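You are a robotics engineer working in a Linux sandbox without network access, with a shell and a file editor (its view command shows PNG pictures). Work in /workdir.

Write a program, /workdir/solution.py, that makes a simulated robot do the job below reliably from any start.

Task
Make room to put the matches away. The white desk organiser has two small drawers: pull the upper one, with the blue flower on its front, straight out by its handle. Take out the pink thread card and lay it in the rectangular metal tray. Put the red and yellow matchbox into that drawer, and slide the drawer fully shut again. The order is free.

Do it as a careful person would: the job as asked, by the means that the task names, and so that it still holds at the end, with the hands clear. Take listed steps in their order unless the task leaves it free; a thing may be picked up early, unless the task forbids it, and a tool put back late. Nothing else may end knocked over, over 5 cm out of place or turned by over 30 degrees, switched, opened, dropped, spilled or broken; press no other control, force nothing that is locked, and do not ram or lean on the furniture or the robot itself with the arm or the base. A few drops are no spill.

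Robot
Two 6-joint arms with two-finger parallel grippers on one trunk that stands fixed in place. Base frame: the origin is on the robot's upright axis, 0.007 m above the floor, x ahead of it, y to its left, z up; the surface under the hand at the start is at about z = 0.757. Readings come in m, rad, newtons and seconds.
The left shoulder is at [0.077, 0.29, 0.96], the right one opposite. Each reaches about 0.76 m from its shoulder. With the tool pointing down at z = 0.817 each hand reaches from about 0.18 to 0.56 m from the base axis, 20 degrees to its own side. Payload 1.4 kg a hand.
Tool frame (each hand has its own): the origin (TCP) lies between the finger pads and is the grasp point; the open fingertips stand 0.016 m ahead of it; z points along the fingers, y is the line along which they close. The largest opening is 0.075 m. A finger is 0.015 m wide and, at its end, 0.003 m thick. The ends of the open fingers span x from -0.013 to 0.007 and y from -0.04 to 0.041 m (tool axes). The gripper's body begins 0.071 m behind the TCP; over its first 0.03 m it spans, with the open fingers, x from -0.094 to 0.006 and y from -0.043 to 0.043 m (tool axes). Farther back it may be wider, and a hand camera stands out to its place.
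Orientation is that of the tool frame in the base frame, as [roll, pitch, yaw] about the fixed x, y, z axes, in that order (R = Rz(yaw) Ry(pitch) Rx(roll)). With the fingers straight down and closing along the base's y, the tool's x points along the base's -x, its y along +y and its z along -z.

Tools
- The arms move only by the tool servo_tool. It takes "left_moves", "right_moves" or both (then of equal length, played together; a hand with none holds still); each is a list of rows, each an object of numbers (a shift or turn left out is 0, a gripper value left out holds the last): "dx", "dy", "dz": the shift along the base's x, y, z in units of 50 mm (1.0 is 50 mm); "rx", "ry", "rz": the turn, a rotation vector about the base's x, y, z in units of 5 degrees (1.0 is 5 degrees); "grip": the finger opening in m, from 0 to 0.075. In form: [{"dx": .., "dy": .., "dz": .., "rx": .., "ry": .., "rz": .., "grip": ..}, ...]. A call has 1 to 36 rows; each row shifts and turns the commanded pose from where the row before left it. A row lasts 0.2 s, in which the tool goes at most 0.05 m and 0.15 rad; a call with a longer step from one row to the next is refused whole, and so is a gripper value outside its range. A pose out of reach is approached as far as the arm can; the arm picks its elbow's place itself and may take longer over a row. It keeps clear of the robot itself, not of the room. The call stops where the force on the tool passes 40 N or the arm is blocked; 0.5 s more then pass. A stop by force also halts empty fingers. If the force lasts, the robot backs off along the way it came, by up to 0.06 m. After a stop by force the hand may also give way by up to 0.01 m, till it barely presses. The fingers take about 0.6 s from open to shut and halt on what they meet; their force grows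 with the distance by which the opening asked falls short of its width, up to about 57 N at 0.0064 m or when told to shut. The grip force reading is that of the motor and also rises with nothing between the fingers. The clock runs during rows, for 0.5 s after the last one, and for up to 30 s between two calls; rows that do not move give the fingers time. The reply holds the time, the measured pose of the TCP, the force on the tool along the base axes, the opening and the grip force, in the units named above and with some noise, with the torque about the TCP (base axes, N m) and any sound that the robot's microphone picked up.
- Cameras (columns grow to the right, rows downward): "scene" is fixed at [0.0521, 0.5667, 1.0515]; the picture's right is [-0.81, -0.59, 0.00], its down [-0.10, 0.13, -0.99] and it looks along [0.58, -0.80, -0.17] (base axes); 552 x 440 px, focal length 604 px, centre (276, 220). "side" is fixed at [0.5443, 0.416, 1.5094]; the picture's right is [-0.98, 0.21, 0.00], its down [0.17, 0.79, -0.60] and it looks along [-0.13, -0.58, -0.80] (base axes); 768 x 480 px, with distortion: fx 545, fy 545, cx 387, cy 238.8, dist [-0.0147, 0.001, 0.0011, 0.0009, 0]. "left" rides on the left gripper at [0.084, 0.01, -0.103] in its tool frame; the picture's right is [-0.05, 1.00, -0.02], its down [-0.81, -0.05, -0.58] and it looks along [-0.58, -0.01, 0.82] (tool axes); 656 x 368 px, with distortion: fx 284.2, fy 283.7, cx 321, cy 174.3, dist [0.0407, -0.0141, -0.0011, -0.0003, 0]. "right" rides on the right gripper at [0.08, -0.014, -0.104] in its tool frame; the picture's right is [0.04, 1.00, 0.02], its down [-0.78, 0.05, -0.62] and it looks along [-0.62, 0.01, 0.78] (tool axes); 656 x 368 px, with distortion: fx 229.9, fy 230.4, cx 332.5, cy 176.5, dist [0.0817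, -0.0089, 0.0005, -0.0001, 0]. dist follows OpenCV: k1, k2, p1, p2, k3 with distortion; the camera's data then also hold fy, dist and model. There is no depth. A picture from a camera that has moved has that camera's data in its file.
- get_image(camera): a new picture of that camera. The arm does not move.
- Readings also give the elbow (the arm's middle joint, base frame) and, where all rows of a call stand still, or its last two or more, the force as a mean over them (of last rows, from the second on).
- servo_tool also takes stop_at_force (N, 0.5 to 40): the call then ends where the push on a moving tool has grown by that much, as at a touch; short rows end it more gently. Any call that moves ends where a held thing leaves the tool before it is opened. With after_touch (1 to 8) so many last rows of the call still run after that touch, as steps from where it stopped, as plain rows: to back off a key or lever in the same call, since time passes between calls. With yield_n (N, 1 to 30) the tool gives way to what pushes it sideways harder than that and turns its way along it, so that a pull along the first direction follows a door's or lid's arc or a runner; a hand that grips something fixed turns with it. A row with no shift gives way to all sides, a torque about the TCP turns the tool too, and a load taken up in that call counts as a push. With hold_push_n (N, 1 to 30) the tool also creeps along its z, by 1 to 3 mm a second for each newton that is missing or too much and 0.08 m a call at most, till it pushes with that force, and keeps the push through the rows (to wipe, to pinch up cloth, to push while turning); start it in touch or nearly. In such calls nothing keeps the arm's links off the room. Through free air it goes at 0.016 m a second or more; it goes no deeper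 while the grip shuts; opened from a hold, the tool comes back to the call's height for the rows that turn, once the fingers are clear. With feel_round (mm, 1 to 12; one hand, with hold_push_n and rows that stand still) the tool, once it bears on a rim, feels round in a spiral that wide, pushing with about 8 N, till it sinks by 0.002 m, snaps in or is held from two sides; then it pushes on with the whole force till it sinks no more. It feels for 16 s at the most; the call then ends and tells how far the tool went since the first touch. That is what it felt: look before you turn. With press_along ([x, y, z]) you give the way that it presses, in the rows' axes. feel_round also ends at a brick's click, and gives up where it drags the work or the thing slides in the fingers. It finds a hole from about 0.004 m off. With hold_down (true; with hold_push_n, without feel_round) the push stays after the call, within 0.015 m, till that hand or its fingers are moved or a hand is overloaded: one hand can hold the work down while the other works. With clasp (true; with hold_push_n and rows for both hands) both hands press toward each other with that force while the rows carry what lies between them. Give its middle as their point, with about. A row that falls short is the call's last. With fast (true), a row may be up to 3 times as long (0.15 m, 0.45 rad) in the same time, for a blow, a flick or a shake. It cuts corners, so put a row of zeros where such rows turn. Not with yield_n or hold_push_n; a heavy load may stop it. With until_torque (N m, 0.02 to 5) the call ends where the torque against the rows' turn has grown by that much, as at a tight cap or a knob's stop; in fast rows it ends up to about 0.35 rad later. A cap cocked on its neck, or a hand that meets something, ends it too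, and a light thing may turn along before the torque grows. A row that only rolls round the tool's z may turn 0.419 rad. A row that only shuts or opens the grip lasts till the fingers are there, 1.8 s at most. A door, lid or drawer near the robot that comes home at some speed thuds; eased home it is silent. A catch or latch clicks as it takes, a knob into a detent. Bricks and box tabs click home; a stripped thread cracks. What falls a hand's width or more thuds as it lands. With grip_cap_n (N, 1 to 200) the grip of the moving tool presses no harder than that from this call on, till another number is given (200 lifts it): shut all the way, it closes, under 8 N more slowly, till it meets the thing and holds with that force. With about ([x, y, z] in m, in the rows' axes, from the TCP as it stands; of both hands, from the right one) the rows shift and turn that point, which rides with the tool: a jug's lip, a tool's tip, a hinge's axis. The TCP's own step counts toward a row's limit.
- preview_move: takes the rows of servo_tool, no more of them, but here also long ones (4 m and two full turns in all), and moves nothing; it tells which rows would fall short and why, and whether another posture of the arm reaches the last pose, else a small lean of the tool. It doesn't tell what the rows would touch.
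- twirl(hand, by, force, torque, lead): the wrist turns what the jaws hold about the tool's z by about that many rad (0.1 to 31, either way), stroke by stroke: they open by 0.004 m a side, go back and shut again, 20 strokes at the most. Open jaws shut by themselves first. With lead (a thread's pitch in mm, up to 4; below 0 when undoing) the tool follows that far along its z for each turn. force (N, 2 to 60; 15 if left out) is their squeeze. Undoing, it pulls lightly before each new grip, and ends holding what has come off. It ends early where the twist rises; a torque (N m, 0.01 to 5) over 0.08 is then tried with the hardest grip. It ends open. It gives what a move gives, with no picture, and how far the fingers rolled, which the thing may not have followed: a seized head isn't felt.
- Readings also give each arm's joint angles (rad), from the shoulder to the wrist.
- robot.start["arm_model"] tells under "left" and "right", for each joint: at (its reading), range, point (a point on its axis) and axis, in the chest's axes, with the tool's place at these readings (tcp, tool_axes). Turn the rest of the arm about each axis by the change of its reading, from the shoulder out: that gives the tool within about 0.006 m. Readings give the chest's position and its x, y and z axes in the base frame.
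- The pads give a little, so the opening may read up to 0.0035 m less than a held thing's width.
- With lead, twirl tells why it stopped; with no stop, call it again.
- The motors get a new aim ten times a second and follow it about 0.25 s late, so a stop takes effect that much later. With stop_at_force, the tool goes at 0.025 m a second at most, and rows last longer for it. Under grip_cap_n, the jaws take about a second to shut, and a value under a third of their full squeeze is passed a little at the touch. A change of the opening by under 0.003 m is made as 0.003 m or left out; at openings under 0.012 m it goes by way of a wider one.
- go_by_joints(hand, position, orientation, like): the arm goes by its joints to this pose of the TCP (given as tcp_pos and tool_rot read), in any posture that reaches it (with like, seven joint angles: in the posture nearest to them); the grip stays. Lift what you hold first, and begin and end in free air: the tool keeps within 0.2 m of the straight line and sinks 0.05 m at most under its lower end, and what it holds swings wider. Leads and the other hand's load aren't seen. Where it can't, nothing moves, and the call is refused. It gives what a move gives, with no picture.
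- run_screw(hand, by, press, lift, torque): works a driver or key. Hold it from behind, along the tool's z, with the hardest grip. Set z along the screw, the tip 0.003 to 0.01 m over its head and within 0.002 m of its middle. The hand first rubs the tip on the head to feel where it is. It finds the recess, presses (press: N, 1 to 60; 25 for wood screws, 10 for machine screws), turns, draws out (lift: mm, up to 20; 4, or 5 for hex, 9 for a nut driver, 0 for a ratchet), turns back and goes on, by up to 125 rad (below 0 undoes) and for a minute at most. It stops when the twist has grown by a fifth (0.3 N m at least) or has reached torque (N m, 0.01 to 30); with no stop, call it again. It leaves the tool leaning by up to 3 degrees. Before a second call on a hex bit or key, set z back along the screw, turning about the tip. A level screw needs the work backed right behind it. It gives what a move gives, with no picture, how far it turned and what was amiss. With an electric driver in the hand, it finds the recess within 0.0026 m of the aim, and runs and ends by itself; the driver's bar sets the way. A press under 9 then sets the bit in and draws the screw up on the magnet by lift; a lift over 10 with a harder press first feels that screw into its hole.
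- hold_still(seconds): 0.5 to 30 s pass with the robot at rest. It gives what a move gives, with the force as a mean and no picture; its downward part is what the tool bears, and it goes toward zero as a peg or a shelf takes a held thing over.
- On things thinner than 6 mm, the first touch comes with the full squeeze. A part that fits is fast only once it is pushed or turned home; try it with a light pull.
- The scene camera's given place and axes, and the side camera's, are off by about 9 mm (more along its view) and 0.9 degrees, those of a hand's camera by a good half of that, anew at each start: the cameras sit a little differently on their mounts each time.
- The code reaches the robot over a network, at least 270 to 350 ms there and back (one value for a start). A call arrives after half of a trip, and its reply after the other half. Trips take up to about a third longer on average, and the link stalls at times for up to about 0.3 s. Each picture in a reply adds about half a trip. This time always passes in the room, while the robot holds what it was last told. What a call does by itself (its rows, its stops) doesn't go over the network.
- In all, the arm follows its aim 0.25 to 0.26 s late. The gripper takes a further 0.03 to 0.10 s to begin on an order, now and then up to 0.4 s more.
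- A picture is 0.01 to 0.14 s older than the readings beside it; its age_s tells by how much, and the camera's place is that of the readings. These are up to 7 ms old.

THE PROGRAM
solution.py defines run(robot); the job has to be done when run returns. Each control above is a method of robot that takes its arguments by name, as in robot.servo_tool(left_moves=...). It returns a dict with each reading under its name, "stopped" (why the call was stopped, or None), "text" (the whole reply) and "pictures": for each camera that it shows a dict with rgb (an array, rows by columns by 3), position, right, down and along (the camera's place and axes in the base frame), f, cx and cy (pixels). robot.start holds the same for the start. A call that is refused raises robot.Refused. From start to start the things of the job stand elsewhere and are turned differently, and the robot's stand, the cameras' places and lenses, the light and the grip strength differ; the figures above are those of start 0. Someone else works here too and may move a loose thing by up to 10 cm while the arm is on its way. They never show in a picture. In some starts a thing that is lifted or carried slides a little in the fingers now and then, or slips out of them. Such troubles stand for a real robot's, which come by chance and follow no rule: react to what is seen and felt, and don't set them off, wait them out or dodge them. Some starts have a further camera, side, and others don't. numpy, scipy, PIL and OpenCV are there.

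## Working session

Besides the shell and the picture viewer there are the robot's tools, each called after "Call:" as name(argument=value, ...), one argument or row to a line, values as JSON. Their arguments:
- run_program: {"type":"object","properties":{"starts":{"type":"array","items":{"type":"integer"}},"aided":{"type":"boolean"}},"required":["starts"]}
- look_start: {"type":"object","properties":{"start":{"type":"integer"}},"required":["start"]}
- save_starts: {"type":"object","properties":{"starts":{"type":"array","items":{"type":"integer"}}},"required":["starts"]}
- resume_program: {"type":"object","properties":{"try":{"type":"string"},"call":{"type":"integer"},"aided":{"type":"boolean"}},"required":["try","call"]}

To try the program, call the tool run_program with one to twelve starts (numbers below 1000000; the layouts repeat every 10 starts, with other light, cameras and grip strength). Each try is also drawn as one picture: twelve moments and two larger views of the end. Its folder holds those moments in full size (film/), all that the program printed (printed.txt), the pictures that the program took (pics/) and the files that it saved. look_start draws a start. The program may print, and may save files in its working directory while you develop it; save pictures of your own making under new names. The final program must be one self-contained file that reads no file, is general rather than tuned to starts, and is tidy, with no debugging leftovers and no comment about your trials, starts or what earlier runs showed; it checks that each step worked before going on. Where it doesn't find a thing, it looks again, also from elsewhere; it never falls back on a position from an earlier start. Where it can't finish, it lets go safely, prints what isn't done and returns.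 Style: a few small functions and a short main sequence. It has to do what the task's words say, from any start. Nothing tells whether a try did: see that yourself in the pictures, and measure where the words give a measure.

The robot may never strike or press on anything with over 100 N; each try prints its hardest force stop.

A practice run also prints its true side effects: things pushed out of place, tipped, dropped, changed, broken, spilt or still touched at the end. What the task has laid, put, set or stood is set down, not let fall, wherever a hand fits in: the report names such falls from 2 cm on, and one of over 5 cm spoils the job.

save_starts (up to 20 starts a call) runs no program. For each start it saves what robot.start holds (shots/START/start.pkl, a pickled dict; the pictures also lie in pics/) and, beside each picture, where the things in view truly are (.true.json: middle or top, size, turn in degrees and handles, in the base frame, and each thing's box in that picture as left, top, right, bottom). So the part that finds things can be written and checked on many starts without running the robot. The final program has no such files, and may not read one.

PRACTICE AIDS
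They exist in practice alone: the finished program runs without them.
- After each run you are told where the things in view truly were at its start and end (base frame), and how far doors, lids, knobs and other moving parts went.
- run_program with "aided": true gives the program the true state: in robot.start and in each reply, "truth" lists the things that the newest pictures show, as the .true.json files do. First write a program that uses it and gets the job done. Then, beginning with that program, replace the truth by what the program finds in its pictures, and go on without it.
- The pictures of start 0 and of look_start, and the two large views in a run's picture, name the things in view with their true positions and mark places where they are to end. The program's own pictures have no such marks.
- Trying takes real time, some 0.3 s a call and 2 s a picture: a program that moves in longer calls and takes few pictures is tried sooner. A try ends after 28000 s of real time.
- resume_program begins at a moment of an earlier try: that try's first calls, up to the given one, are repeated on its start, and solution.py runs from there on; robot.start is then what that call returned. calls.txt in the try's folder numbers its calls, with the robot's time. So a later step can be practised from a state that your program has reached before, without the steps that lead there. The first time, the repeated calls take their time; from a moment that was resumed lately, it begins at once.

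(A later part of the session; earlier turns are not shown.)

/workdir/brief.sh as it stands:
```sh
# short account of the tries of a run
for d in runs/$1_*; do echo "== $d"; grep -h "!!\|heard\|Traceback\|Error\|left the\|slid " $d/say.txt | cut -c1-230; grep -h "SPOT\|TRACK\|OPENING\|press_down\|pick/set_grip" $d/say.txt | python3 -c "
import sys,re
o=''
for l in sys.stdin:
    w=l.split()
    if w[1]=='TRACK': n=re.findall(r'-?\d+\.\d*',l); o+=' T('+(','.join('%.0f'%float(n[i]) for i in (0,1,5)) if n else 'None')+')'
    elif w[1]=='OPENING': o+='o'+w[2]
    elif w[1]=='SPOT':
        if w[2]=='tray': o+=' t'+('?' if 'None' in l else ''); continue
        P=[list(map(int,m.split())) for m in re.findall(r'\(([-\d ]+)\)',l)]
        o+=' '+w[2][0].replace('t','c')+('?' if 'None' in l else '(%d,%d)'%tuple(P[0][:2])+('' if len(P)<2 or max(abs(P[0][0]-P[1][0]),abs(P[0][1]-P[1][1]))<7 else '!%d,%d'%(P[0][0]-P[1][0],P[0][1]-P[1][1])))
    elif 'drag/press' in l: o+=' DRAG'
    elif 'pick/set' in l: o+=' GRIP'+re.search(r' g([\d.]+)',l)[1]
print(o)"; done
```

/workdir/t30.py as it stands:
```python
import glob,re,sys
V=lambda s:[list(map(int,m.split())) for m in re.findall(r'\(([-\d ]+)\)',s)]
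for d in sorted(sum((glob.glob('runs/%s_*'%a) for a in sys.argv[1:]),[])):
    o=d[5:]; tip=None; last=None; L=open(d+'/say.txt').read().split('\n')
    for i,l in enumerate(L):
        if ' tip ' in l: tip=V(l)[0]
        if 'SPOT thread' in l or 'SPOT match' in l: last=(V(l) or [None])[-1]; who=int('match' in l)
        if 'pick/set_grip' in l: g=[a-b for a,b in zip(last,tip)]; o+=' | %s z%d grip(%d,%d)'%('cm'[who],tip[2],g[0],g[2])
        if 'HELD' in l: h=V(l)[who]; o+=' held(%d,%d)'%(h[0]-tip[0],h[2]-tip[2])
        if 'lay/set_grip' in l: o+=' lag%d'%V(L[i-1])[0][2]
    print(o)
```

Call:
run_program(
  starts=[58,61,62,63,64,65,66,67,69,70],
  aided=true,
)

```text
start 58: the program ran to its end; ended at 265 s after 129 calls; force stops 0; side effects: none; picture: runs/034_start58/film.png
truly, at the start (base frame, m): upper organiser drawer middle [0.6, 0.236, 0.819], slid to 0.0 (shut 0.0, open 0.085); pink thread card middle [0.594, 0.228, 0.818], turned -74.0 degrees; candle tray top [0.323, -0.059, 0.764], turned -150.0 degrees; matchbox middle [0.363, 0.219, 0.77], turned -65.0 degrees; cooling tray middle [0.323, -0.059, 0.768], turned -150.0 degrees; foil mould middle [0.357, 0.332, 0.764], turned -85.0 degrees; foil mould middle [0.329, 0.384, 0.764], turned -136.0 degrees; foil mould middle [0.398, 0.385, 0.764], turned 169.0 degrees; foil mould middle [0.253, 0.382, 0.764], turned 24.0 degrees; foil mould middle [0.31, 0.455, 0.764], turned -60.0 degrees; tabbed wick middle [0.468, 0.385, 0.762], turned 159.0 degrees; foil mould middle [0.41, 0.451, 0.764], turned 24.0 degrees; super glue tube middle [0.576, 0.402, 0.915], turned 3.0 degrees; tabbed wick middle [0.482, 0.384, 0.763], turned -3.0 degrees; tabbed wick middle [0.474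, 0.394, 0.762], turned 46.0 degrees; tabbed wick middle [0.466, 0.423, 0.77], turned 1.0 degrees
truly, at the end (base frame, m): upper organiser drawer middle [0.602, 0.233, 0.819], slid to 0.0 (shut 0.0, open 0.085); pink thread card middle [0.332, -0.07, 0.77], turned -143.0 degrees; candle tray top [0.323, -0.059, 0.764], turned -150.0 degrees; matchbox middle [0.595, 0.23, 0.822], turned 2.0 degrees; foil mould middle [0.253, 0.382, 0.764], turned 24.0 degrees; foil mould middle [0.329, 0.384, 0.764], turned -136.0 degrees; foil mould middle [0.31, 0.455, 0.764], turned -60.0 degrees; sponge middle [0.328, -0.339, 0.777]; foil mould middle [0.357, 0.332, 0.764], turned -85.0 degrees; foil mould middle [0.398, 0.385, 0.764], turned 169.0 degrees; foil mould middle [0.303, 0.543, 0.764], turned 133.0 degrees; foil mould middle [0.375, 0.489, 0.764], turned 60.0 degrees; plastic wax scraper middle [0.419, -0.413, 0.767], turned 85.0 degrees; foil mould middle [0.41, 0.451, 0.764], turned 24.0 degrees; foil mould middle [0.36, 0.527, 0.764], turned -82.0 degrees; foil mould middle [0.349, 0.567, 0.764], turned -130.0 degrees
truly, parts that move: upper organiser drawer slides from 0 (shut) to 85 (open) mm: 0 at the start, 0 to 84.2 on the way, 0 at the end; lower organiser drawer slides from 0 (shut) to 85 (open) mm: 0 at the start, 0 to 0 on the way, 0 at the end
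done

start 61: the program ran to its end; ended at 274 s after 151 calls; force stops 0; side effects: none; picture: runs/034_start61/film.png
truly, at the start (base frame, m): upper organiser drawer middle [0.626, 0.163, 0.825], slid to 0.0 (shut 0.0, open 0.085); pink thread card middle [0.619, 0.156, 0.824], turned -78.0 degrees; candle tray top [0.463, -0.059, 0.771], turned 1.0 degrees; matchbox middle [0.453, 0.159, 0.777], turned -131.0 degrees; upper organiser drawer top [0.632, 0.163, 0.816], turned -90.0 degrees; foil mould middle [0.387, 0.298, 0.77], turned -64.0 degrees; foil mould middle [0.269, 0.313, 0.77], turned 95.0 degrees; foil mould middle [0.362, 0.359, 0.77], turned -124.0 degrees; foil mould middle [0.438, 0.337, 0.77], turned 137.0 degrees; tabbed wick middle [0.51, 0.302, 0.768], turned 153.0 degrees; foil mould middle [0.459, 0.374, 0.77], turned 18.0 degrees; tabbed wick middle [0.524, 0.3, 0.77], turned -9.0 degrees; tabbed wick middle [0.518, 0.311, 0.768], turned 40.0 degrees; tabbed wick middle [0.512, 0.341, 0.777], turned -5.0 degrees; foil mould middle [0.428, 0.415, 0.77], turned 54.0 degrees; foil mould middle [0.384, 0.43, 0.77], turned -70.0 degrees
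truly, at the end (base frame, m): upper organiser drawer middle [0.627, 0.158, 0.825], slid to 0.0 (shut 0.0, open 0.085); pink thread card middle [0.459, -0.069, 0.777], turned -132.0 degrees; candle tray top [0.462, -0.059, 0.771], turned 1.0 degrees; matchbox middle [0.619, 0.157, 0.828], turned -92.0 degrees; sponge middle [0.296, -0.403, 0.783]; foil mould middle [0.269, 0.313, 0.77], turned 95.0 degrees; wax-filled foil mould middle [0.325, 0.459, 0.77], turned 92.0 degrees; foil mould middle [0.362, 0.359, 0.77], turned -124.0 degrees; plastic wax scraper middle [0.379, -0.486, 0.774], turned 79.0 degrees; steel spoon middle [0.243, 0.505, 0.772], turned -91.0 degrees; foil mould middle [0.384, 0.43, 0.77], turned -70.0 degrees; foil mould middle [0.363, 0.476, 0.77], turned 127.0 degrees; foil mould middle [0.387, 0.298, 0.77], turned -64.0 degrees; foil mould middle [0.428, 0.415, 0.77], turned 54.0 degrees; foil mould middle [0.417, 0.455, 0.77], turned -88.0 degrees; foil mould middle [0.438, 0.337, 0.77], turned 137.0 degrees
truly, parts that move: upper organiser drawer slides from 0 (shut) to 85 (open) mm: 0 at the start, 0 to 83.3 on the way, 0 at the end; lower organiser drawer slides from 0 (shut) to 85 (open) mm: 0 at the start, 0 to 0 on the way, 0 at the end
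done

start 62: the program ran to its end; ended at 252 s after 129 calls; force stops 0; side effects: none; picture: runs/034_start62/film.png
truly, at the start (base frame, m): upper organiser drawer middle [0.626, 0.283, 0.824], slid to 0.0 (shut 0.0, open 0.085); pink thread card middle [0.62, 0.275, 0.823], turned -72.0 degrees; candle tray top [0.342, -0.023, 0.77], turned 135.0 degrees; matchbox middle [0.423, 0.167, 0.776], turned 161.0 degrees; foil mould middle [0.276, 0.354, 0.769], turned 52.0 degrees; cooling tray middle [0.342, -0.023, 0.774], turned 135.0 degrees; foil mould middle [0.378, 0.366, 0.769], turned -70.0 degrees; foil mould middle [0.327, 0.443, 0.769], turned -162.0 degrees; foil mould middle [0.422, 0.431, 0.769], turned 146.0 degrees; foil mould middle [0.344, 0.529, 0.769], turned -63.0 degrees; foil mould middle [0.426, 0.482, 0.769], turned 25.0 degrees; wax-filled foil mould middle [0.282, 0.55, 0.769], turned 99.0 degrees; foil mould middle [0.39, 0.519, 0.769], turned 61.0 degrees; tabbed wick middle [0.485, 0.417, 0.767], turned 160.0 degrees; tabbed wick middle [0.498, 0.417, 0.769], turned -2.0 degrees; tabbed wick middle [0.491, 0.427, 0.767], turned 47.0 degrees
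truly, at the end (base frame, m): upper organiser drawer middle [0.625, 0.278, 0.824], slid to 0.0 (shut 0.0, open 0.085); pink thread card middle [0.35, -0.035, 0.776], turned -141.0 degrees; candle tray top [0.343, -0.024, 0.77], turned 135.0 degrees; matchbox middle [0.613, 0.276, 0.827], turned -176.0 degrees; foil mould middle [0.276, 0.354, 0.769], turned 52.0 degrees; foil mould middle [0.327, 0.443, 0.769], turned -162.0 degrees; foil mould middle [0.378, 0.366, 0.769], turned -70.0 degrees; wax-filled foil mould middle [0.282, 0.55, 0.769], turned 99.0 degrees; sponge middle [0.357, -0.309, 0.782]; foil mould middle [0.344, 0.529, 0.769], turned -63.0 degrees; foil mould middle [0.422, 0.431, 0.769], turned 146.0 degrees; foil mould middle [0.39, 0.519, 0.769], turned 61.0 degrees; foil mould middle [0.317, 0.572, 0.769], turned 134.0 degrees; foil mould middle [0.426, 0.482, 0.769], turned 25.0 degrees; foil mould middle [0.374, 0.558, 0.769], turned -81.0 degrees; plastic wax scraper middle [0.45, -0.381, 0.773], turned 86.0 degrees
truly, parts that move: upper organiser drawer slides from 0 (shut) to 85 (open) mm: 0 at the start, 0 to 82.8 on the way, 0 at the end; lower organiser drawer slides from 0 (shut) to 85 (open) mm: 0 at the start, 0 to 0 on the way, 0 at the end
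done

start 63: the program ran to its end; ended at 261 s after 143 calls; force stops 0; side effects: none; picture: runs/034_start63/film.png
truly, at the start (base frame, m): upper organiser drawer middle [0.65, 0.144, 0.822], slid to 0.0 (shut 0.0, open 0.085); pink thread card middle [0.643, 0.136, 0.821], turned -74.0 degrees; candle tray top [0.486, -0.186, 0.768], turned 168.0 degrees; matchbox middle [0.295, -0.037, 0.774], turned -29.0 degrees; foil mould middle [0.358, 0.276, 0.767], turned 45.0 degrees; foil mould middle [0.461, 0.247, 0.767], turned -106.0 degrees; foil mould middle [0.425, 0.325, 0.767], turned -94.0 degrees; foil mould middle [0.477, 0.313, 0.767], turned 113.0 degrees; tabbed wick middle [0.535, 0.291, 0.765], turned 155.0 degrees; cooling tray middle [0.486, -0.186, 0.772], turned 168.0 degrees; tabbed wick middle [0.548, 0.289, 0.767], turned -7.0 degrees; foil mould middle [0.481, 0.36, 0.767], turned 20.0 degrees; tabbed wick middle [0.541, 0.299, 0.765], turned 42.0 degrees; flower snow globe middle [0.641, 0.139, 0.914], turned -86.0 degrees; tabbed wick middle [0.535, 0.329, 0.774], turned -3.0 degrees; tabbed wick middle [0.539, 0.345, 0.764], turned 96.0 degrees
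truly, at the end (base frame, m): upper organiser drawer middle [0.649, 0.142, 0.822], slid to 0.0 (shut 0.0, open 0.085); pink thread card middle [0.487, -0.196, 0.774], turned -139.0 degrees; candle tray top [0.485, -0.189, 0.768], turned 168.0 degrees; matchbox middle [0.656, 0.117, 0.825], turned 4.0 degrees; sponge middle [0.345, -0.422, 0.78]; wax-filled foil mould middle [0.344, 0.441, 0.767], turned 94.0 degrees; steel spoon middle [0.26, 0.484, 0.769], turned -89.0 degrees; foil mould middle [0.358, 0.276, 0.767], turned 45.0 degrees; foil mould middle [0.381, 0.459, 0.767], turned 129.0 degrees; foil mould middle [0.404, 0.414, 0.767], turned -68.0 degrees; foil mould middle [0.425, 0.325, 0.767], turned -94.0 degrees; plastic wax scraper middle [0.431, -0.502, 0.771], turned 81.0 degrees; foil mould middle [0.395, 0.506, 0.767], turned 146.0 degrees; foil mould middle [0.436, 0.44, 0.767], turned -86.0 degrees; foil mould middle [0.449, 0.4, 0.767], turned 56.0 degrees; foil mould middle [0.428, 0.48, 0.767], turned -134.0 degrees
truly, parts that move: upper organiser drawer slides from 0 (shut) to 85 (open) mm: 0 at the start, 0 to 83.4 on the way, 0 at the end; lower organiser drawer slides from 0 (shut) to 85 (open) mm: 0 at the start, 0 to 0 on the way, 0 at the end
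done

start 64: the program ran to its end; ended at 291 s after 153 calls; force stops 0; side effects: none; picture: runs/034_start64/film.png
truly, at the start (base frame, m): upper organiser drawer middle [0.632, 0.221, 0.829], slid to 0.0 (shut 0.0, open 0.085); pink thread card middle [0.625, 0.214, 0.828], turned -74.0 degrees; candle tray top [0.439, -0.071, 0.775], turned -135.0 degrees; matchbox middle [0.445, 0.17, 0.781], turned -166.0 degrees; foil mould middle [0.408, 0.329, 0.774], turned -80.0 degrees; foil mould middle [0.313, 0.365, 0.774], turned 70.0 degrees; cooling tray middle [0.439, -0.071, 0.779], turned -135.0 degrees; foil mould middle [0.383, 0.408, 0.774], turned -110.0 degrees; foil mould middle [0.428, 0.392, 0.774], turned 142.0 degrees; tabbed wick middle [0.503, 0.363, 0.772], turned 159.0 degrees; tabbed wick middle [0.516, 0.363, 0.774], turned -4.0 degrees; foil mould middle [0.446, 0.43, 0.774], turned 23.0 degrees; tabbed wick middle [0.509, 0.373, 0.772], turned 45.0 degrees; flower snow globe middle [0.623, 0.217, 0.921], turned -86.0 degrees; tabbed wick middle [0.501, 0.402, 0.781], turned 1.0 degrees; foil mould middle [0.366, 0.479, 0.774], turned -65.0 degrees
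truly, at the end (base frame, m): upper organiser drawer middle [0.634, 0.222, 0.829], slid to 0.0 (shut 0.0, open 0.085); pink thread card middle [0.441, -0.081, 0.781], turned -136.0 degrees; candle tray top [0.439, -0.072, 0.775], turned -135.0 degrees; matchbox middle [0.621, 0.222, 0.832], turned -177.0 degrees; foil mould middle [0.313, 0.365, 0.774], turned 70.0 degrees; sponge middle [0.353, -0.359, 0.787]; foil mould middle [0.383, 0.408, 0.774], turned -110.0 degrees; foil mould middle [0.366, 0.479, 0.774], turned -65.0 degrees; foil mould middle [0.408, 0.329, 0.774], turned -80.0 degrees; foil mould middle [0.428, 0.392, 0.774], turned 142.0 degrees; foil mould middle [0.411, 0.468, 0.774], turned 60.0 degrees; foil mould middle [0.397, 0.507, 0.774], turned -83.0 degrees; plastic wax scraper middle [0.443, -0.434, 0.778], turned 84.0 degrees; foil mould middle [0.446, 0.43, 0.774], turned 23.0 degrees; tabbed wick middle [0.491, 0.433, 0.772], turned 29.0 degrees; foil mould middle [0.453, 0.52, 0.775], turned 14.0 degrees
truly, parts that move: upper organiser drawer slides from 0 (shut) to 85 (open) mm: 0 at the start, 0 to 84 on the way, 0 at the end; lower organiser drawer slides from 0 (shut) to 85 (open) mm: 0 at the start, 0 to 0 on the way, 0 at the end
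done

start 65: the program ran to its end; ended at 270 s after 146 calls; force stops 0; side effects: none; picture: runs/034_start65/film.png
truly, at the start (base frame, m): upper organiser drawer middle [0.644, 0.191, 0.827], slid to 0.0 (shut 0.0, open 0.085); candle tray top [0.302, -0.053, 0.773], turned -173.0 degrees; matchbox middle [0.313, 0.181, 0.779], turned -176.0 degrees; cooling tray middle [0.302, -0.053, 0.777], turned -173.0 degrees; foil mould middle [0.379, 0.336, 0.772], turned -53.0 degrees; foil mould middle [0.406, 0.383, 0.772], turned -69.0 degrees; foil mould middle [0.297, 0.321, 0.772], turned 5.0 degrees; foil mould middle [0.4, 0.465, 0.772], turned -80.0 degrees; foil mould middle [0.467, 0.371, 0.772], turned 111.0 degrees; wax-filled foil mould middle [0.348, 0.503, 0.772], turned 91.0 degrees; foil mould middle [0.451, 0.457, 0.772], turned 53.0 degrees; foil mould middle [0.481, 0.415, 0.772], turned 17.0 degrees; foil mould middle [0.386, 0.519, 0.772], turned 126.0 degrees; foil mould middle [0.44, 0.497, 0.772], turned -89.0 degrees; tabbed wick middle [0.53, 0.342, 0.77], turned 152.0 degrees; tabbed wick middle [0.532, 0.381, 0.779], turned -6.0 degrees
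truly, at the end (base frame, m): upper organiser drawer middle [0.65, 0.19, 0.827], slid to 0.0 (shut 0.0, open 0.085); pink thread card middle [0.316, -0.062, 0.779], turned -146.0 degrees; candle tray top [0.303, -0.053, 0.773], turned -173.0 degrees; matchbox middle [0.642, 0.19, 0.83], turned 175.0 degrees; sponge middle [0.302, -0.359, 0.785]; foil mould middle [0.297, 0.321, 0.772], turned 5.0 degrees; foil mould middle [0.379, 0.336, 0.772], turned -53.0 degrees; plastic wax scraper middle [0.384, -0.443, 0.776], turned 78.0 degrees; wax-filled foil mould middle [0.348, 0.503, 0.772], turned 91.0 degrees; foil mould middle [0.406, 0.383, 0.772], turned -69.0 degrees; foil mould middle [0.4, 0.465, 0.772], turned -80.0 degrees; steel spoon middle [0.266, 0.551, 0.774], turned -92.0 degrees; foil mould middle [0.386, 0.519, 0.772], turned 126.0 degrees; crushed foil mould middle [0.418, -0.549, 0.775], turned -67.0 degrees; foil mould middle [0.451, 0.457, 0.772], turned 53.0 degrees; foil mould middle [0.467, 0.371, 0.772], turned 111.0 degrees
truly, parts that move: upper organiser drawer slides from 0 (shut) to 85 (open) mm: 0 at the start, 0 to 84.6 on the way, 0 at the end; lower organiser drawer slides from 0 (shut) to 85 (open) mm: 0 at the start, 0 to 0 on the way, 0 at the end
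done

start 66: the program ran to its end; ended at 249 s after 135 calls; force stops 0; side effects: none; picture: runs/034_start66/film.png
truly, at the start (base frame, m): upper organiser drawer middle [0.623, 0.213, 0.815], slid to 0.0 (shut 0.0, open 0.085); pink thread card middle [0.616, 0.206, 0.814], turned -73.0 degrees; candle tray top [0.428, -0.037, 0.761], turned -21.0 degrees; matchbox middle [0.318, 0.17, 0.767], turned 79.0 degrees; foil mould middle [0.396, 0.309, 0.76], turned -60.0 degrees; foil mould middle [0.277, 0.359, 0.76], turned 57.0 degrees; foil mould middle [0.349, 0.38, 0.76], turned -166.0 degrees; foil mould middle [0.415, 0.386, 0.76], turned 142.0 degrees; cooling tray middle [0.428, -0.037, 0.765], turned -21.0 degrees; tabbed wick middle [0.491, 0.358, 0.758], turned 159.0 degrees; foil mould middle [0.347, 0.453, 0.76], turned -64.0 degrees; tabbed wick middle [0.504, 0.357, 0.759], turned -4.0 degrees; foil mould middle [0.433, 0.424, 0.76], turned 23.0 degrees; tabbed wick middle [0.497, 0.367, 0.758], turned 45.0 degrees; tabbed wick middle [0.489, 0.396, 0.766], turned 1.0 degrees; foil mould middle [0.399, 0.462, 0.76], turned 60.0 degrees
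truly, at the end (base frame, m): upper organiser drawer middle [0.623, 0.211, 0.815], slid to 0.0 (shut 0.0, open 0.085); pink thread card middle [0.429, -0.044, 0.767], turned -132.0 degrees; candle tray top [0.428, -0.037, 0.761], turned -21.0 degrees; matchbox middle [0.613, 0.209, 0.818], turned 94.0 degrees; foil mould middle [0.277, 0.359, 0.76], turned 57.0 degrees; sponge middle [0.342, -0.365, 0.773]; foil mould middle [0.349, 0.38, 0.76], turned -166.0 degrees; wax-filled foil mould middle [0.292, 0.497, 0.76], turned 97.0 degrees; foil mould middle [0.347, 0.453, 0.76], turned -64.0 degrees; foil mould middle [0.328, 0.517, 0.76], turned 133.0 degrees; steel spoon middle [0.205, 0.535, 0.762], turned -85.0 degrees; foil mould middle [0.396, 0.309, 0.76], turned -60.0 degrees; foil mould middle [0.399, 0.462, 0.76], turned 60.0 degrees; foil mould middle [0.415, 0.386, 0.76], turned 142.0 degrees; foil mould middle [0.384, 0.501, 0.76], turned -83.0 degrees; plastic wax scraper middle [0.432, -0.439, 0.764], turned 84.0 degrees
truly, parts that move: upper organiser drawer slides from 0 (shut) to 85 (open) mm: 0 at the start, 0 to 84.5 on the way, 0 at the end; lower organiser drawer slides from 0 (shut) to 85 (open) mm: 0 at the start, 0 to 0 on the way, 0 at the end
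done

start 67: the program ran to its end; ended at 251 s after 131 calls; force stops 0; side effects: none; picture: runs/034_start67/film.png
truly, at the start (base frame, m): upper organiser drawer middle [0.661, 0.173, 0.816], slid to 0.0 (shut 0.0, open 0.085); pink thread card middle [0.654, 0.165, 0.815], turned -77.0 degrees; candle tray top [0.356, -0.064, 0.762], turned -96.0 degrees; matchbox middle [0.38, 0.19, 0.768], turned -19.0 degrees; foil mould middle [0.313, 0.325, 0.761], turned 26.0 degrees; cooling tray middle [0.356, -0.064, 0.766], turned -96.0 degrees; foil mould middle [0.392, 0.329, 0.761], turned -101.0 degrees; foil mould middle [0.466, 0.305, 0.761], turned -149.0 degrees; foil mould middle [0.413, 0.395, 0.761], turned -66.0 degrees; foil mould middle [0.464, 0.347, 0.761], turned 138.0 degrees; wax-filled foil mould middle [0.348, 0.465, 0.761], turned 93.0 degrees; foil mould middle [0.484, 0.385, 0.761], turned 20.0 degrees; foil mould middle [0.452, 0.425, 0.761], turned 56.0 degrees; foil mould middle [0.385, 0.484, 0.761], turned 129.0 degrees; tabbed wick middle [0.537, 0.314, 0.759], turned 155.0 degrees; foil mould middle [0.44, 0.464, 0.761], turned -86.0 degrees
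truly, at the end (base frame, m): upper organiser drawer middle [0.662, 0.168, 0.816], slid to 0.0 (shut 0.0, open 0.085); pink thread card middle [0.356, -0.072, 0.768], turned -141.0 degrees; candle tray top [0.356, -0.064, 0.762], turned -96.0 degrees; matchbox middle [0.657, 0.167, 0.819], turned -3.0 degrees; sponge middle [0.344, -0.397, 0.774]; foil mould middle [0.313, 0.325, 0.761], turned 26.0 degrees; wax-filled foil mould middle [0.348, 0.465, 0.761], turned 93.0 degrees; foil mould middle [0.392, 0.329, 0.761], turned -101.0 degrees; plastic wax scraper middle [0.43, -0.478, 0.765], turned 81.0 degrees; foil mould middle [0.413, 0.395, 0.761], turned -66.0 degrees; foil mould middle [0.385, 0.484, 0.761], turned 129.0 degrees; foil mould middle [0.452, 0.425, 0.761], turned 56.0 degrees; foil mould middle [0.44, 0.464, 0.761], turned -86.0 degrees; foil mould middle [0.399, 0.531, 0.761], turned 146.0 degrees; foil mould middle [0.464, 0.347, 0.761], turned 138.0 degrees; foil mould middle [0.432, 0.505, 0.761], turned -134.0 degrees
truly, parts that move: upper organiser drawer slides from 0 (shut) to 85 (open) mm: 0 at the start, 0 to 84.7 on the way, 0 at the end; lower organiser drawer slides from 0 (shut) to 85 (open) mm: 0 at the start, 0 to 0 on the way, 0 at the end
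done

start 69: the program ran to its end; ended at 268 s after 137 calls; force stops 0; side effects: none; picture: runs/034_start69/film.png
truly, at the start (base frame, m): upper organiser drawer middle [0.67, 0.213, 0.825], slid to 0.0 (shut 0.0, open 0.085); pink thread card middle [0.663, 0.206, 0.824], turned -77.0 degrees; candle tray top [0.484, 0.058, 0.771], turned -128.0 degrees; matchbox middle [0.32, 0.188, 0.777], turned 106.0 degrees; foil mould middle [0.343, 0.365, 0.77], turned 102.0 degrees; foil mould middle [0.407, 0.36, 0.77], turned -84.0 degrees; foil mould middle [0.465, 0.319, 0.77], turned -114.0 degrees; foil mould middle [0.399, 0.45, 0.77], turned -26.0 degrees; foil mould middle [0.471, 0.392, 0.77], turned 138.0 degrees; foil mould middle [0.491, 0.429, 0.77], turned 19.0 degrees; wax-filled foil mould middle [0.355, 0.51, 0.77], turned 93.0 degrees; foil mould middle [0.459, 0.469, 0.77], turned 56.0 degrees; tabbed wick middle [0.544, 0.359, 0.768], turned 155.0 degrees; tabbed wick middle [0.558, 0.357, 0.77], turned -8.0 degrees; tabbed wick middle [0.551, 0.367, 0.768], turned 41.0 degrees; tabbed wick middle [0.545, 0.397, 0.777], turned -3.0 degrees
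truly, at the end (base frame, m): upper organiser drawer middle [0.669, 0.208, 0.825], slid to 0.0 (shut 0.0, open 0.085); pink thread card middle [0.484, 0.056, 0.777], turned -121.0 degrees; candle tray top [0.484, 0.058, 0.771], turned -128.0 degrees; matchbox middle [0.666, 0.208, 0.828], turned 179.0 degrees; foil mould middle [0.343, 0.365, 0.77], turned 102.0 degrees; sponge middle [0.348, -0.352, 0.783]; foil mould middle [0.407, 0.36, 0.77], turned -84.0 degrees; wax-filled foil mould middle [0.355, 0.51, 0.77], turned 93.0 degrees; foil mould middle [0.399, 0.45, 0.77], turned -26.0 degrees; steel spoon middle [0.271, 0.555, 0.772], turned -89.0 degrees; plastic wax scraper middle [0.433, -0.433, 0.774], turned 80.0 degrees; foil mould middle [0.392, 0.529, 0.77], turned 129.0 degrees; foil mould middle [0.471, 0.392, 0.77], turned 138.0 degrees; foil mould middle [0.465, 0.319, 0.77], turned -114.0 degrees; foil mould middle [0.459, 0.469, 0.77], turned 56.0 degrees; foil mould middle [0.447, 0.509, 0.77], turned -87.0 degrees
truly, parts that move: upper organiser drawer slides from 0 (shut) to 85 (open) mm: 0 at the start, 0 to 85 on the way, 0 at the end; lower organiser drawer slides from 0 (shut) to 85 (open) mm: 0 at the start, 0 to 0 on the way, 0 at the end
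done

start 70: the program ran to its end; ended at 290 s after 153 calls; force stops 0; side effects: none; picture: runs/034_start70/film.png
truly, at the start (base frame, m): upper organiser drawer middle [0.665, 0.098, 0.813], slid to 0.0 (shut 0.0, open 0.085); pink thread card middle [0.657, 0.092, 0.812], turned -84.0 degrees; candle tray top [0.416, -0.21, 0.759], turned 1.0 degrees; matchbox middle [0.499, 0.013, 0.765], turned -62.0 degrees; foil mould middle [0.414, 0.243, 0.758], turned -75.0 degrees; foil mould middle [0.359, 0.288, 0.758], turned 34.0 degrees; foil mould middle [0.453, 0.311, 0.758], turned -111.0 degrees; foil mould middle [0.507, 0.28, 0.758], turned 157.0 degrees; cooling tray middle [0.416, -0.21, 0.763], turned 1.0 degrees; tabbed wick middle [0.56, 0.258, 0.756], turned 148.0 degrees; tabbed wick middle [0.573, 0.255, 0.758], turned -14.0 degrees; foil mould middle [0.515, 0.334, 0.758], turned 13.0 degrees; tabbed wick middle [0.568, 0.266, 0.756], turned 35.0 degrees; flower snow globe middle [0.655, 0.095, 0.905], turned -96.0 degrees; tabbed wick middle [0.565, 0.296, 0.765], turned -10.0 degrees; tabbed wick middle [0.571, 0.312, 0.755], turned 89.0 degrees
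truly, at the end (base frame, m): upper organiser drawer middle [0.667, 0.097, 0.813], slid to 0.0 (shut 0.0, open 0.085); pink thread card middle [0.415, -0.218, 0.765], turned -147.0 degrees; candle tray top [0.416, -0.211, 0.759], turned 1.0 degrees; matchbox middle [0.654, 0.099, 0.816], turned -7.0 degrees; sponge middle [0.285, -0.427, 0.771]; plastic wax scraper middle [0.361, -0.516, 0.762], turned 74.0 degrees; steel spoon middle [0.31, 0.483, 0.76], turned -95.0 degrees; foil mould middle [0.359, 0.288, 0.758], turned 34.0 degrees; foil mould middle [0.445, 0.396, 0.758], turned -75.0 degrees; foil mould middle [0.414, 0.243, 0.758], turned -75.0 degrees; foil mould middle [0.453, 0.311, 0.758], turned -111.0 degrees; wax pellet tub middle [0.488, -0.508, 0.792], turned -96.0 degrees; crushed foil mould middle [0.388, -0.624, 0.761], turned -71.0 degrees; foil mould middle [0.48, 0.418, 0.758], turned -93.0 degrees; foil mould middle [0.488, 0.378, 0.758], turned 49.0 degrees; foil mould middle [0.477, 0.46, 0.758], turned -141.0 degrees
truly, parts that move: upper organiser drawer slides from 0 (shut) to 85 (open) mm: 0 at the start, 0 to 83.6 on the way, 0 at the end; lower organiser drawer slides from 0 (shut) to 85 (open) mm: 0 at the start, 0 to 0 on the way, 0 at the end
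done
```

```bash
cd /workdir && sh brief.sh 034 | sed -E 's/ T\([^)]*\)(oNone)?//g' | cut -c1-600; python3 t30.py 034
```

```text
== runs/034_start58
116 L push/ease t231 tip (-0 -14 64) lag (9 4 -4) F (-9 -1 4) g0.0 15.2   heard: thud
 t t m(-191,-3) m(-191,-1)o-1.0o85.0 t c(-45,-7) c(-44,-7) GRIP44.6 t t c(-235,-301)!0,-14o84.5 m(-191,-3) m(-186,-2) GRIP49.8 m(-45,-3)o85.0o-0.5 t c(-230,-305)!2,-13
== runs/034_start61
138 L push/ease t243 tip (1 -15 65) lag (10 1 -4) F (-11 4 6) g0.0 17.1   heard: thud
 t t m(-122,-5) m(-123,-4) m(-122,-4) m(-122,-3) GRIP34.7 m(-200,-81)o-1.5o83.5 t c(-43,-7) c(-43,-7) GRIP44.4 t t c(-108,-237)o83.0 m(-198,-82) m(-195,-82) GRIP34.8 m(-42,-1)o84.0o-1.5 t c(-106,-237)
== runs/034_start62
116 L push/ease t220 tip (1 -13 64) lag (10 -2 -4) F (-8 1 2) g0.0 0.1   heard: thud
 t t m(-166,-97) m(-166,-98)o-3.0o81.5 to83.0 c(-43,-7) c(-44,-7) GRIP44.5 t t c(-248,-300)!4,-11o81.5o82.5 m(-162,-98) m(-159,-97) GRIP49.5o83.5o83.0 m(-46,-1)o82.5o-2.5 t c(-242,-303)!1,-7
== runs/034_start63
130 L push/ease t228 tip (-1 -16 64) lag (9 2 -12) F (-8 -0 5) g0.0 0.3   heard: thud
 t? t t m(-317,-157) m(-316,-158)o-2.0o84.0 to84.5 c(-45,-7) c(-45,-8) GRIP44.2 t t c(-130,-343)!6,-15o83.0o84.0 m(-319,-156) m(-319,-157) GRIP49.8o84.5o84.5 m(-44,1)o83.0o-1.0 t c(-130,-338)!2,-10
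== runs/034_start64
140 L push/ease t258 tip (0 -15 64) lag (6 -1 -9) F (-8 1 4) g0.0 1.1   heard: thud
 t t m(-139,-40) m(-139,-39) m(-142,-38) m(-139,-39) GRIP49.7 m(-230,-122)o-1.0o84.5 to84.0 c(-44,-7) c(-43,-8) GRIP44.4 t t c(-157,-299)!5,-10o84.0o82.5 m(-230,-124) m(-229,-123) GRIP49.7o83.0o83.0 m(-48,0)o84.0o-1.5 t c(-157,-301)!4,-10
== runs/034_start65
133 L push/ease t238 tip (1 -13 66) lag (3 -2 -12) F (-8 1 5) g0.0 18.0   heard: thud
 t t m? m?o0.5 m? m? m(-285,-34) m(-285,-36)o0.0o85.5 t c(-44,-7) c(-43,-7) GRIP44.2 t t c(-259,-284)!4,-10o85.5 m(-285,-36) m(-284,-37) GRIP49.7 m(-45,-1)o86.0o0.0 t c(-260,-290)!3,-12
== runs/034_start66
122 L push/ease t218 tip (1 -14 65) lag (8 0 -7) F (-9 2 4) g0.0 0.7   heard: thud
 t t m(-258,-17) m(-257,-20)!1,-7o-1.5o85.0 to85.0 c(-44,-7) c(-43,-7) GRIP44.4 t t c(-161,-248)!5,-11o84.0o85.0 m(-257,-23)!0,-9 m(-257,-21)!0,-7 GRIP34.7o85.0o85.5 m(-46,-1)o84.0o-2.0 t c(-157,-251)!4,-10
== runs/034_start67
118 L push/ease t219 tip (1 -15 65) lag (8 5 -6) F (-9 2 4) g0.0 0.4   heard: thud
 t t m(-232,21) m(-234,21)o-1.5o85.5 t c(-45,-7) c(-43,-7) GRIP44.4 t t c(-251,-253)!2,-10o85.0 m(-232,18) m(-232,18) GRIP49.7 m(-41,-2)o85.5o-1.0 t c(-244,-261)!1,-8
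== runs/034_start69
124 L push/ease t237 tip (1 -15 65) lag (6 4 -9) F (-5 -1 0) g0.0 14.7   heard: thud
 t t m? m?o0.0 m? m? m(-305,-20) m(-305,-21)o-1.5o86.0 to86.5 c(-44,-7) c(-43,-7) GRIP44.6 t t c(-132,-157)o85.5o86.5 m(-304,-24) m(-300,-20) GRIP49.6o86.0o86.0 m(-40,0)o86.0o-1.0 t c(-129,-160)
== runs/034_start70
 t t m(-110,-100) m(-107,-101) m(-107,-101) m(-103,-104) GRIP49.8 m(-200,-121)o-1.5o84.0 to85.0 c(-43,-7) c(-42,-7) GRIP44.4 t t c(-155,-353)!8,-12o83.0o84.0 m(-202,-123) m(-202,-123) GRIP49.6o84.5o85.0 m(-47,-1)o83.5o-2.0 t c(-157,-354)!5,-11
034_start58 | c z53 grip(0,5) held(2,-7) lag-10 | m z1 grip(-2,9) held(-1,8) lag0
034_start61 | m z2 grip(-2,8) held(0,7) lag-2 | c z53 grip(0,4) held(-3,-1) lag-4 | m z1 grip(-1,9) held(-1,4) lag-5
034_start62 | c z53 grip(1,4) held(0,-1) lag-5 | m z1 grip(-4,9) held(-3,8) lag0
034_start63 | c z52 grip(2,5) held(-1,1) lag-2 | m z0 grip(1,10) held(-3,10) lag-3
034_start64 | m z4 grip(-7,6) held(-4,5) lag-3 | c z53 grip(-1,4) held(-2,-2) lag-6 | m z3 grip(-4,7) held(-7,8) lag0
034_start65 | c z54 grip(0,3) held(-2,0) lag-5 | m z1 grip(1,9) held(-2,8) lag-4
034_start66 | c z54 grip(-1,3) held(-4,0) lag-5 | m z2 grip(-2,8) held(-5,8) lag-1
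034_start67 | c z53 grip(-3,4) held(-1,-2) lag-7 | m z3 grip(-2,7) held(0,3) lag-5
034_start69 | c z53 grip(-2,4) held(-3,3) lag-2 | m z2 grip(0,8) held(0,7) lag-5
034_start70 | m z3 grip(-3,7) held(-3,7) lag0 | c z54 grip(-1,3) held(-3,-1) lag-5 | m z2 grip(-1,8) held(-4,7) lag-1
```

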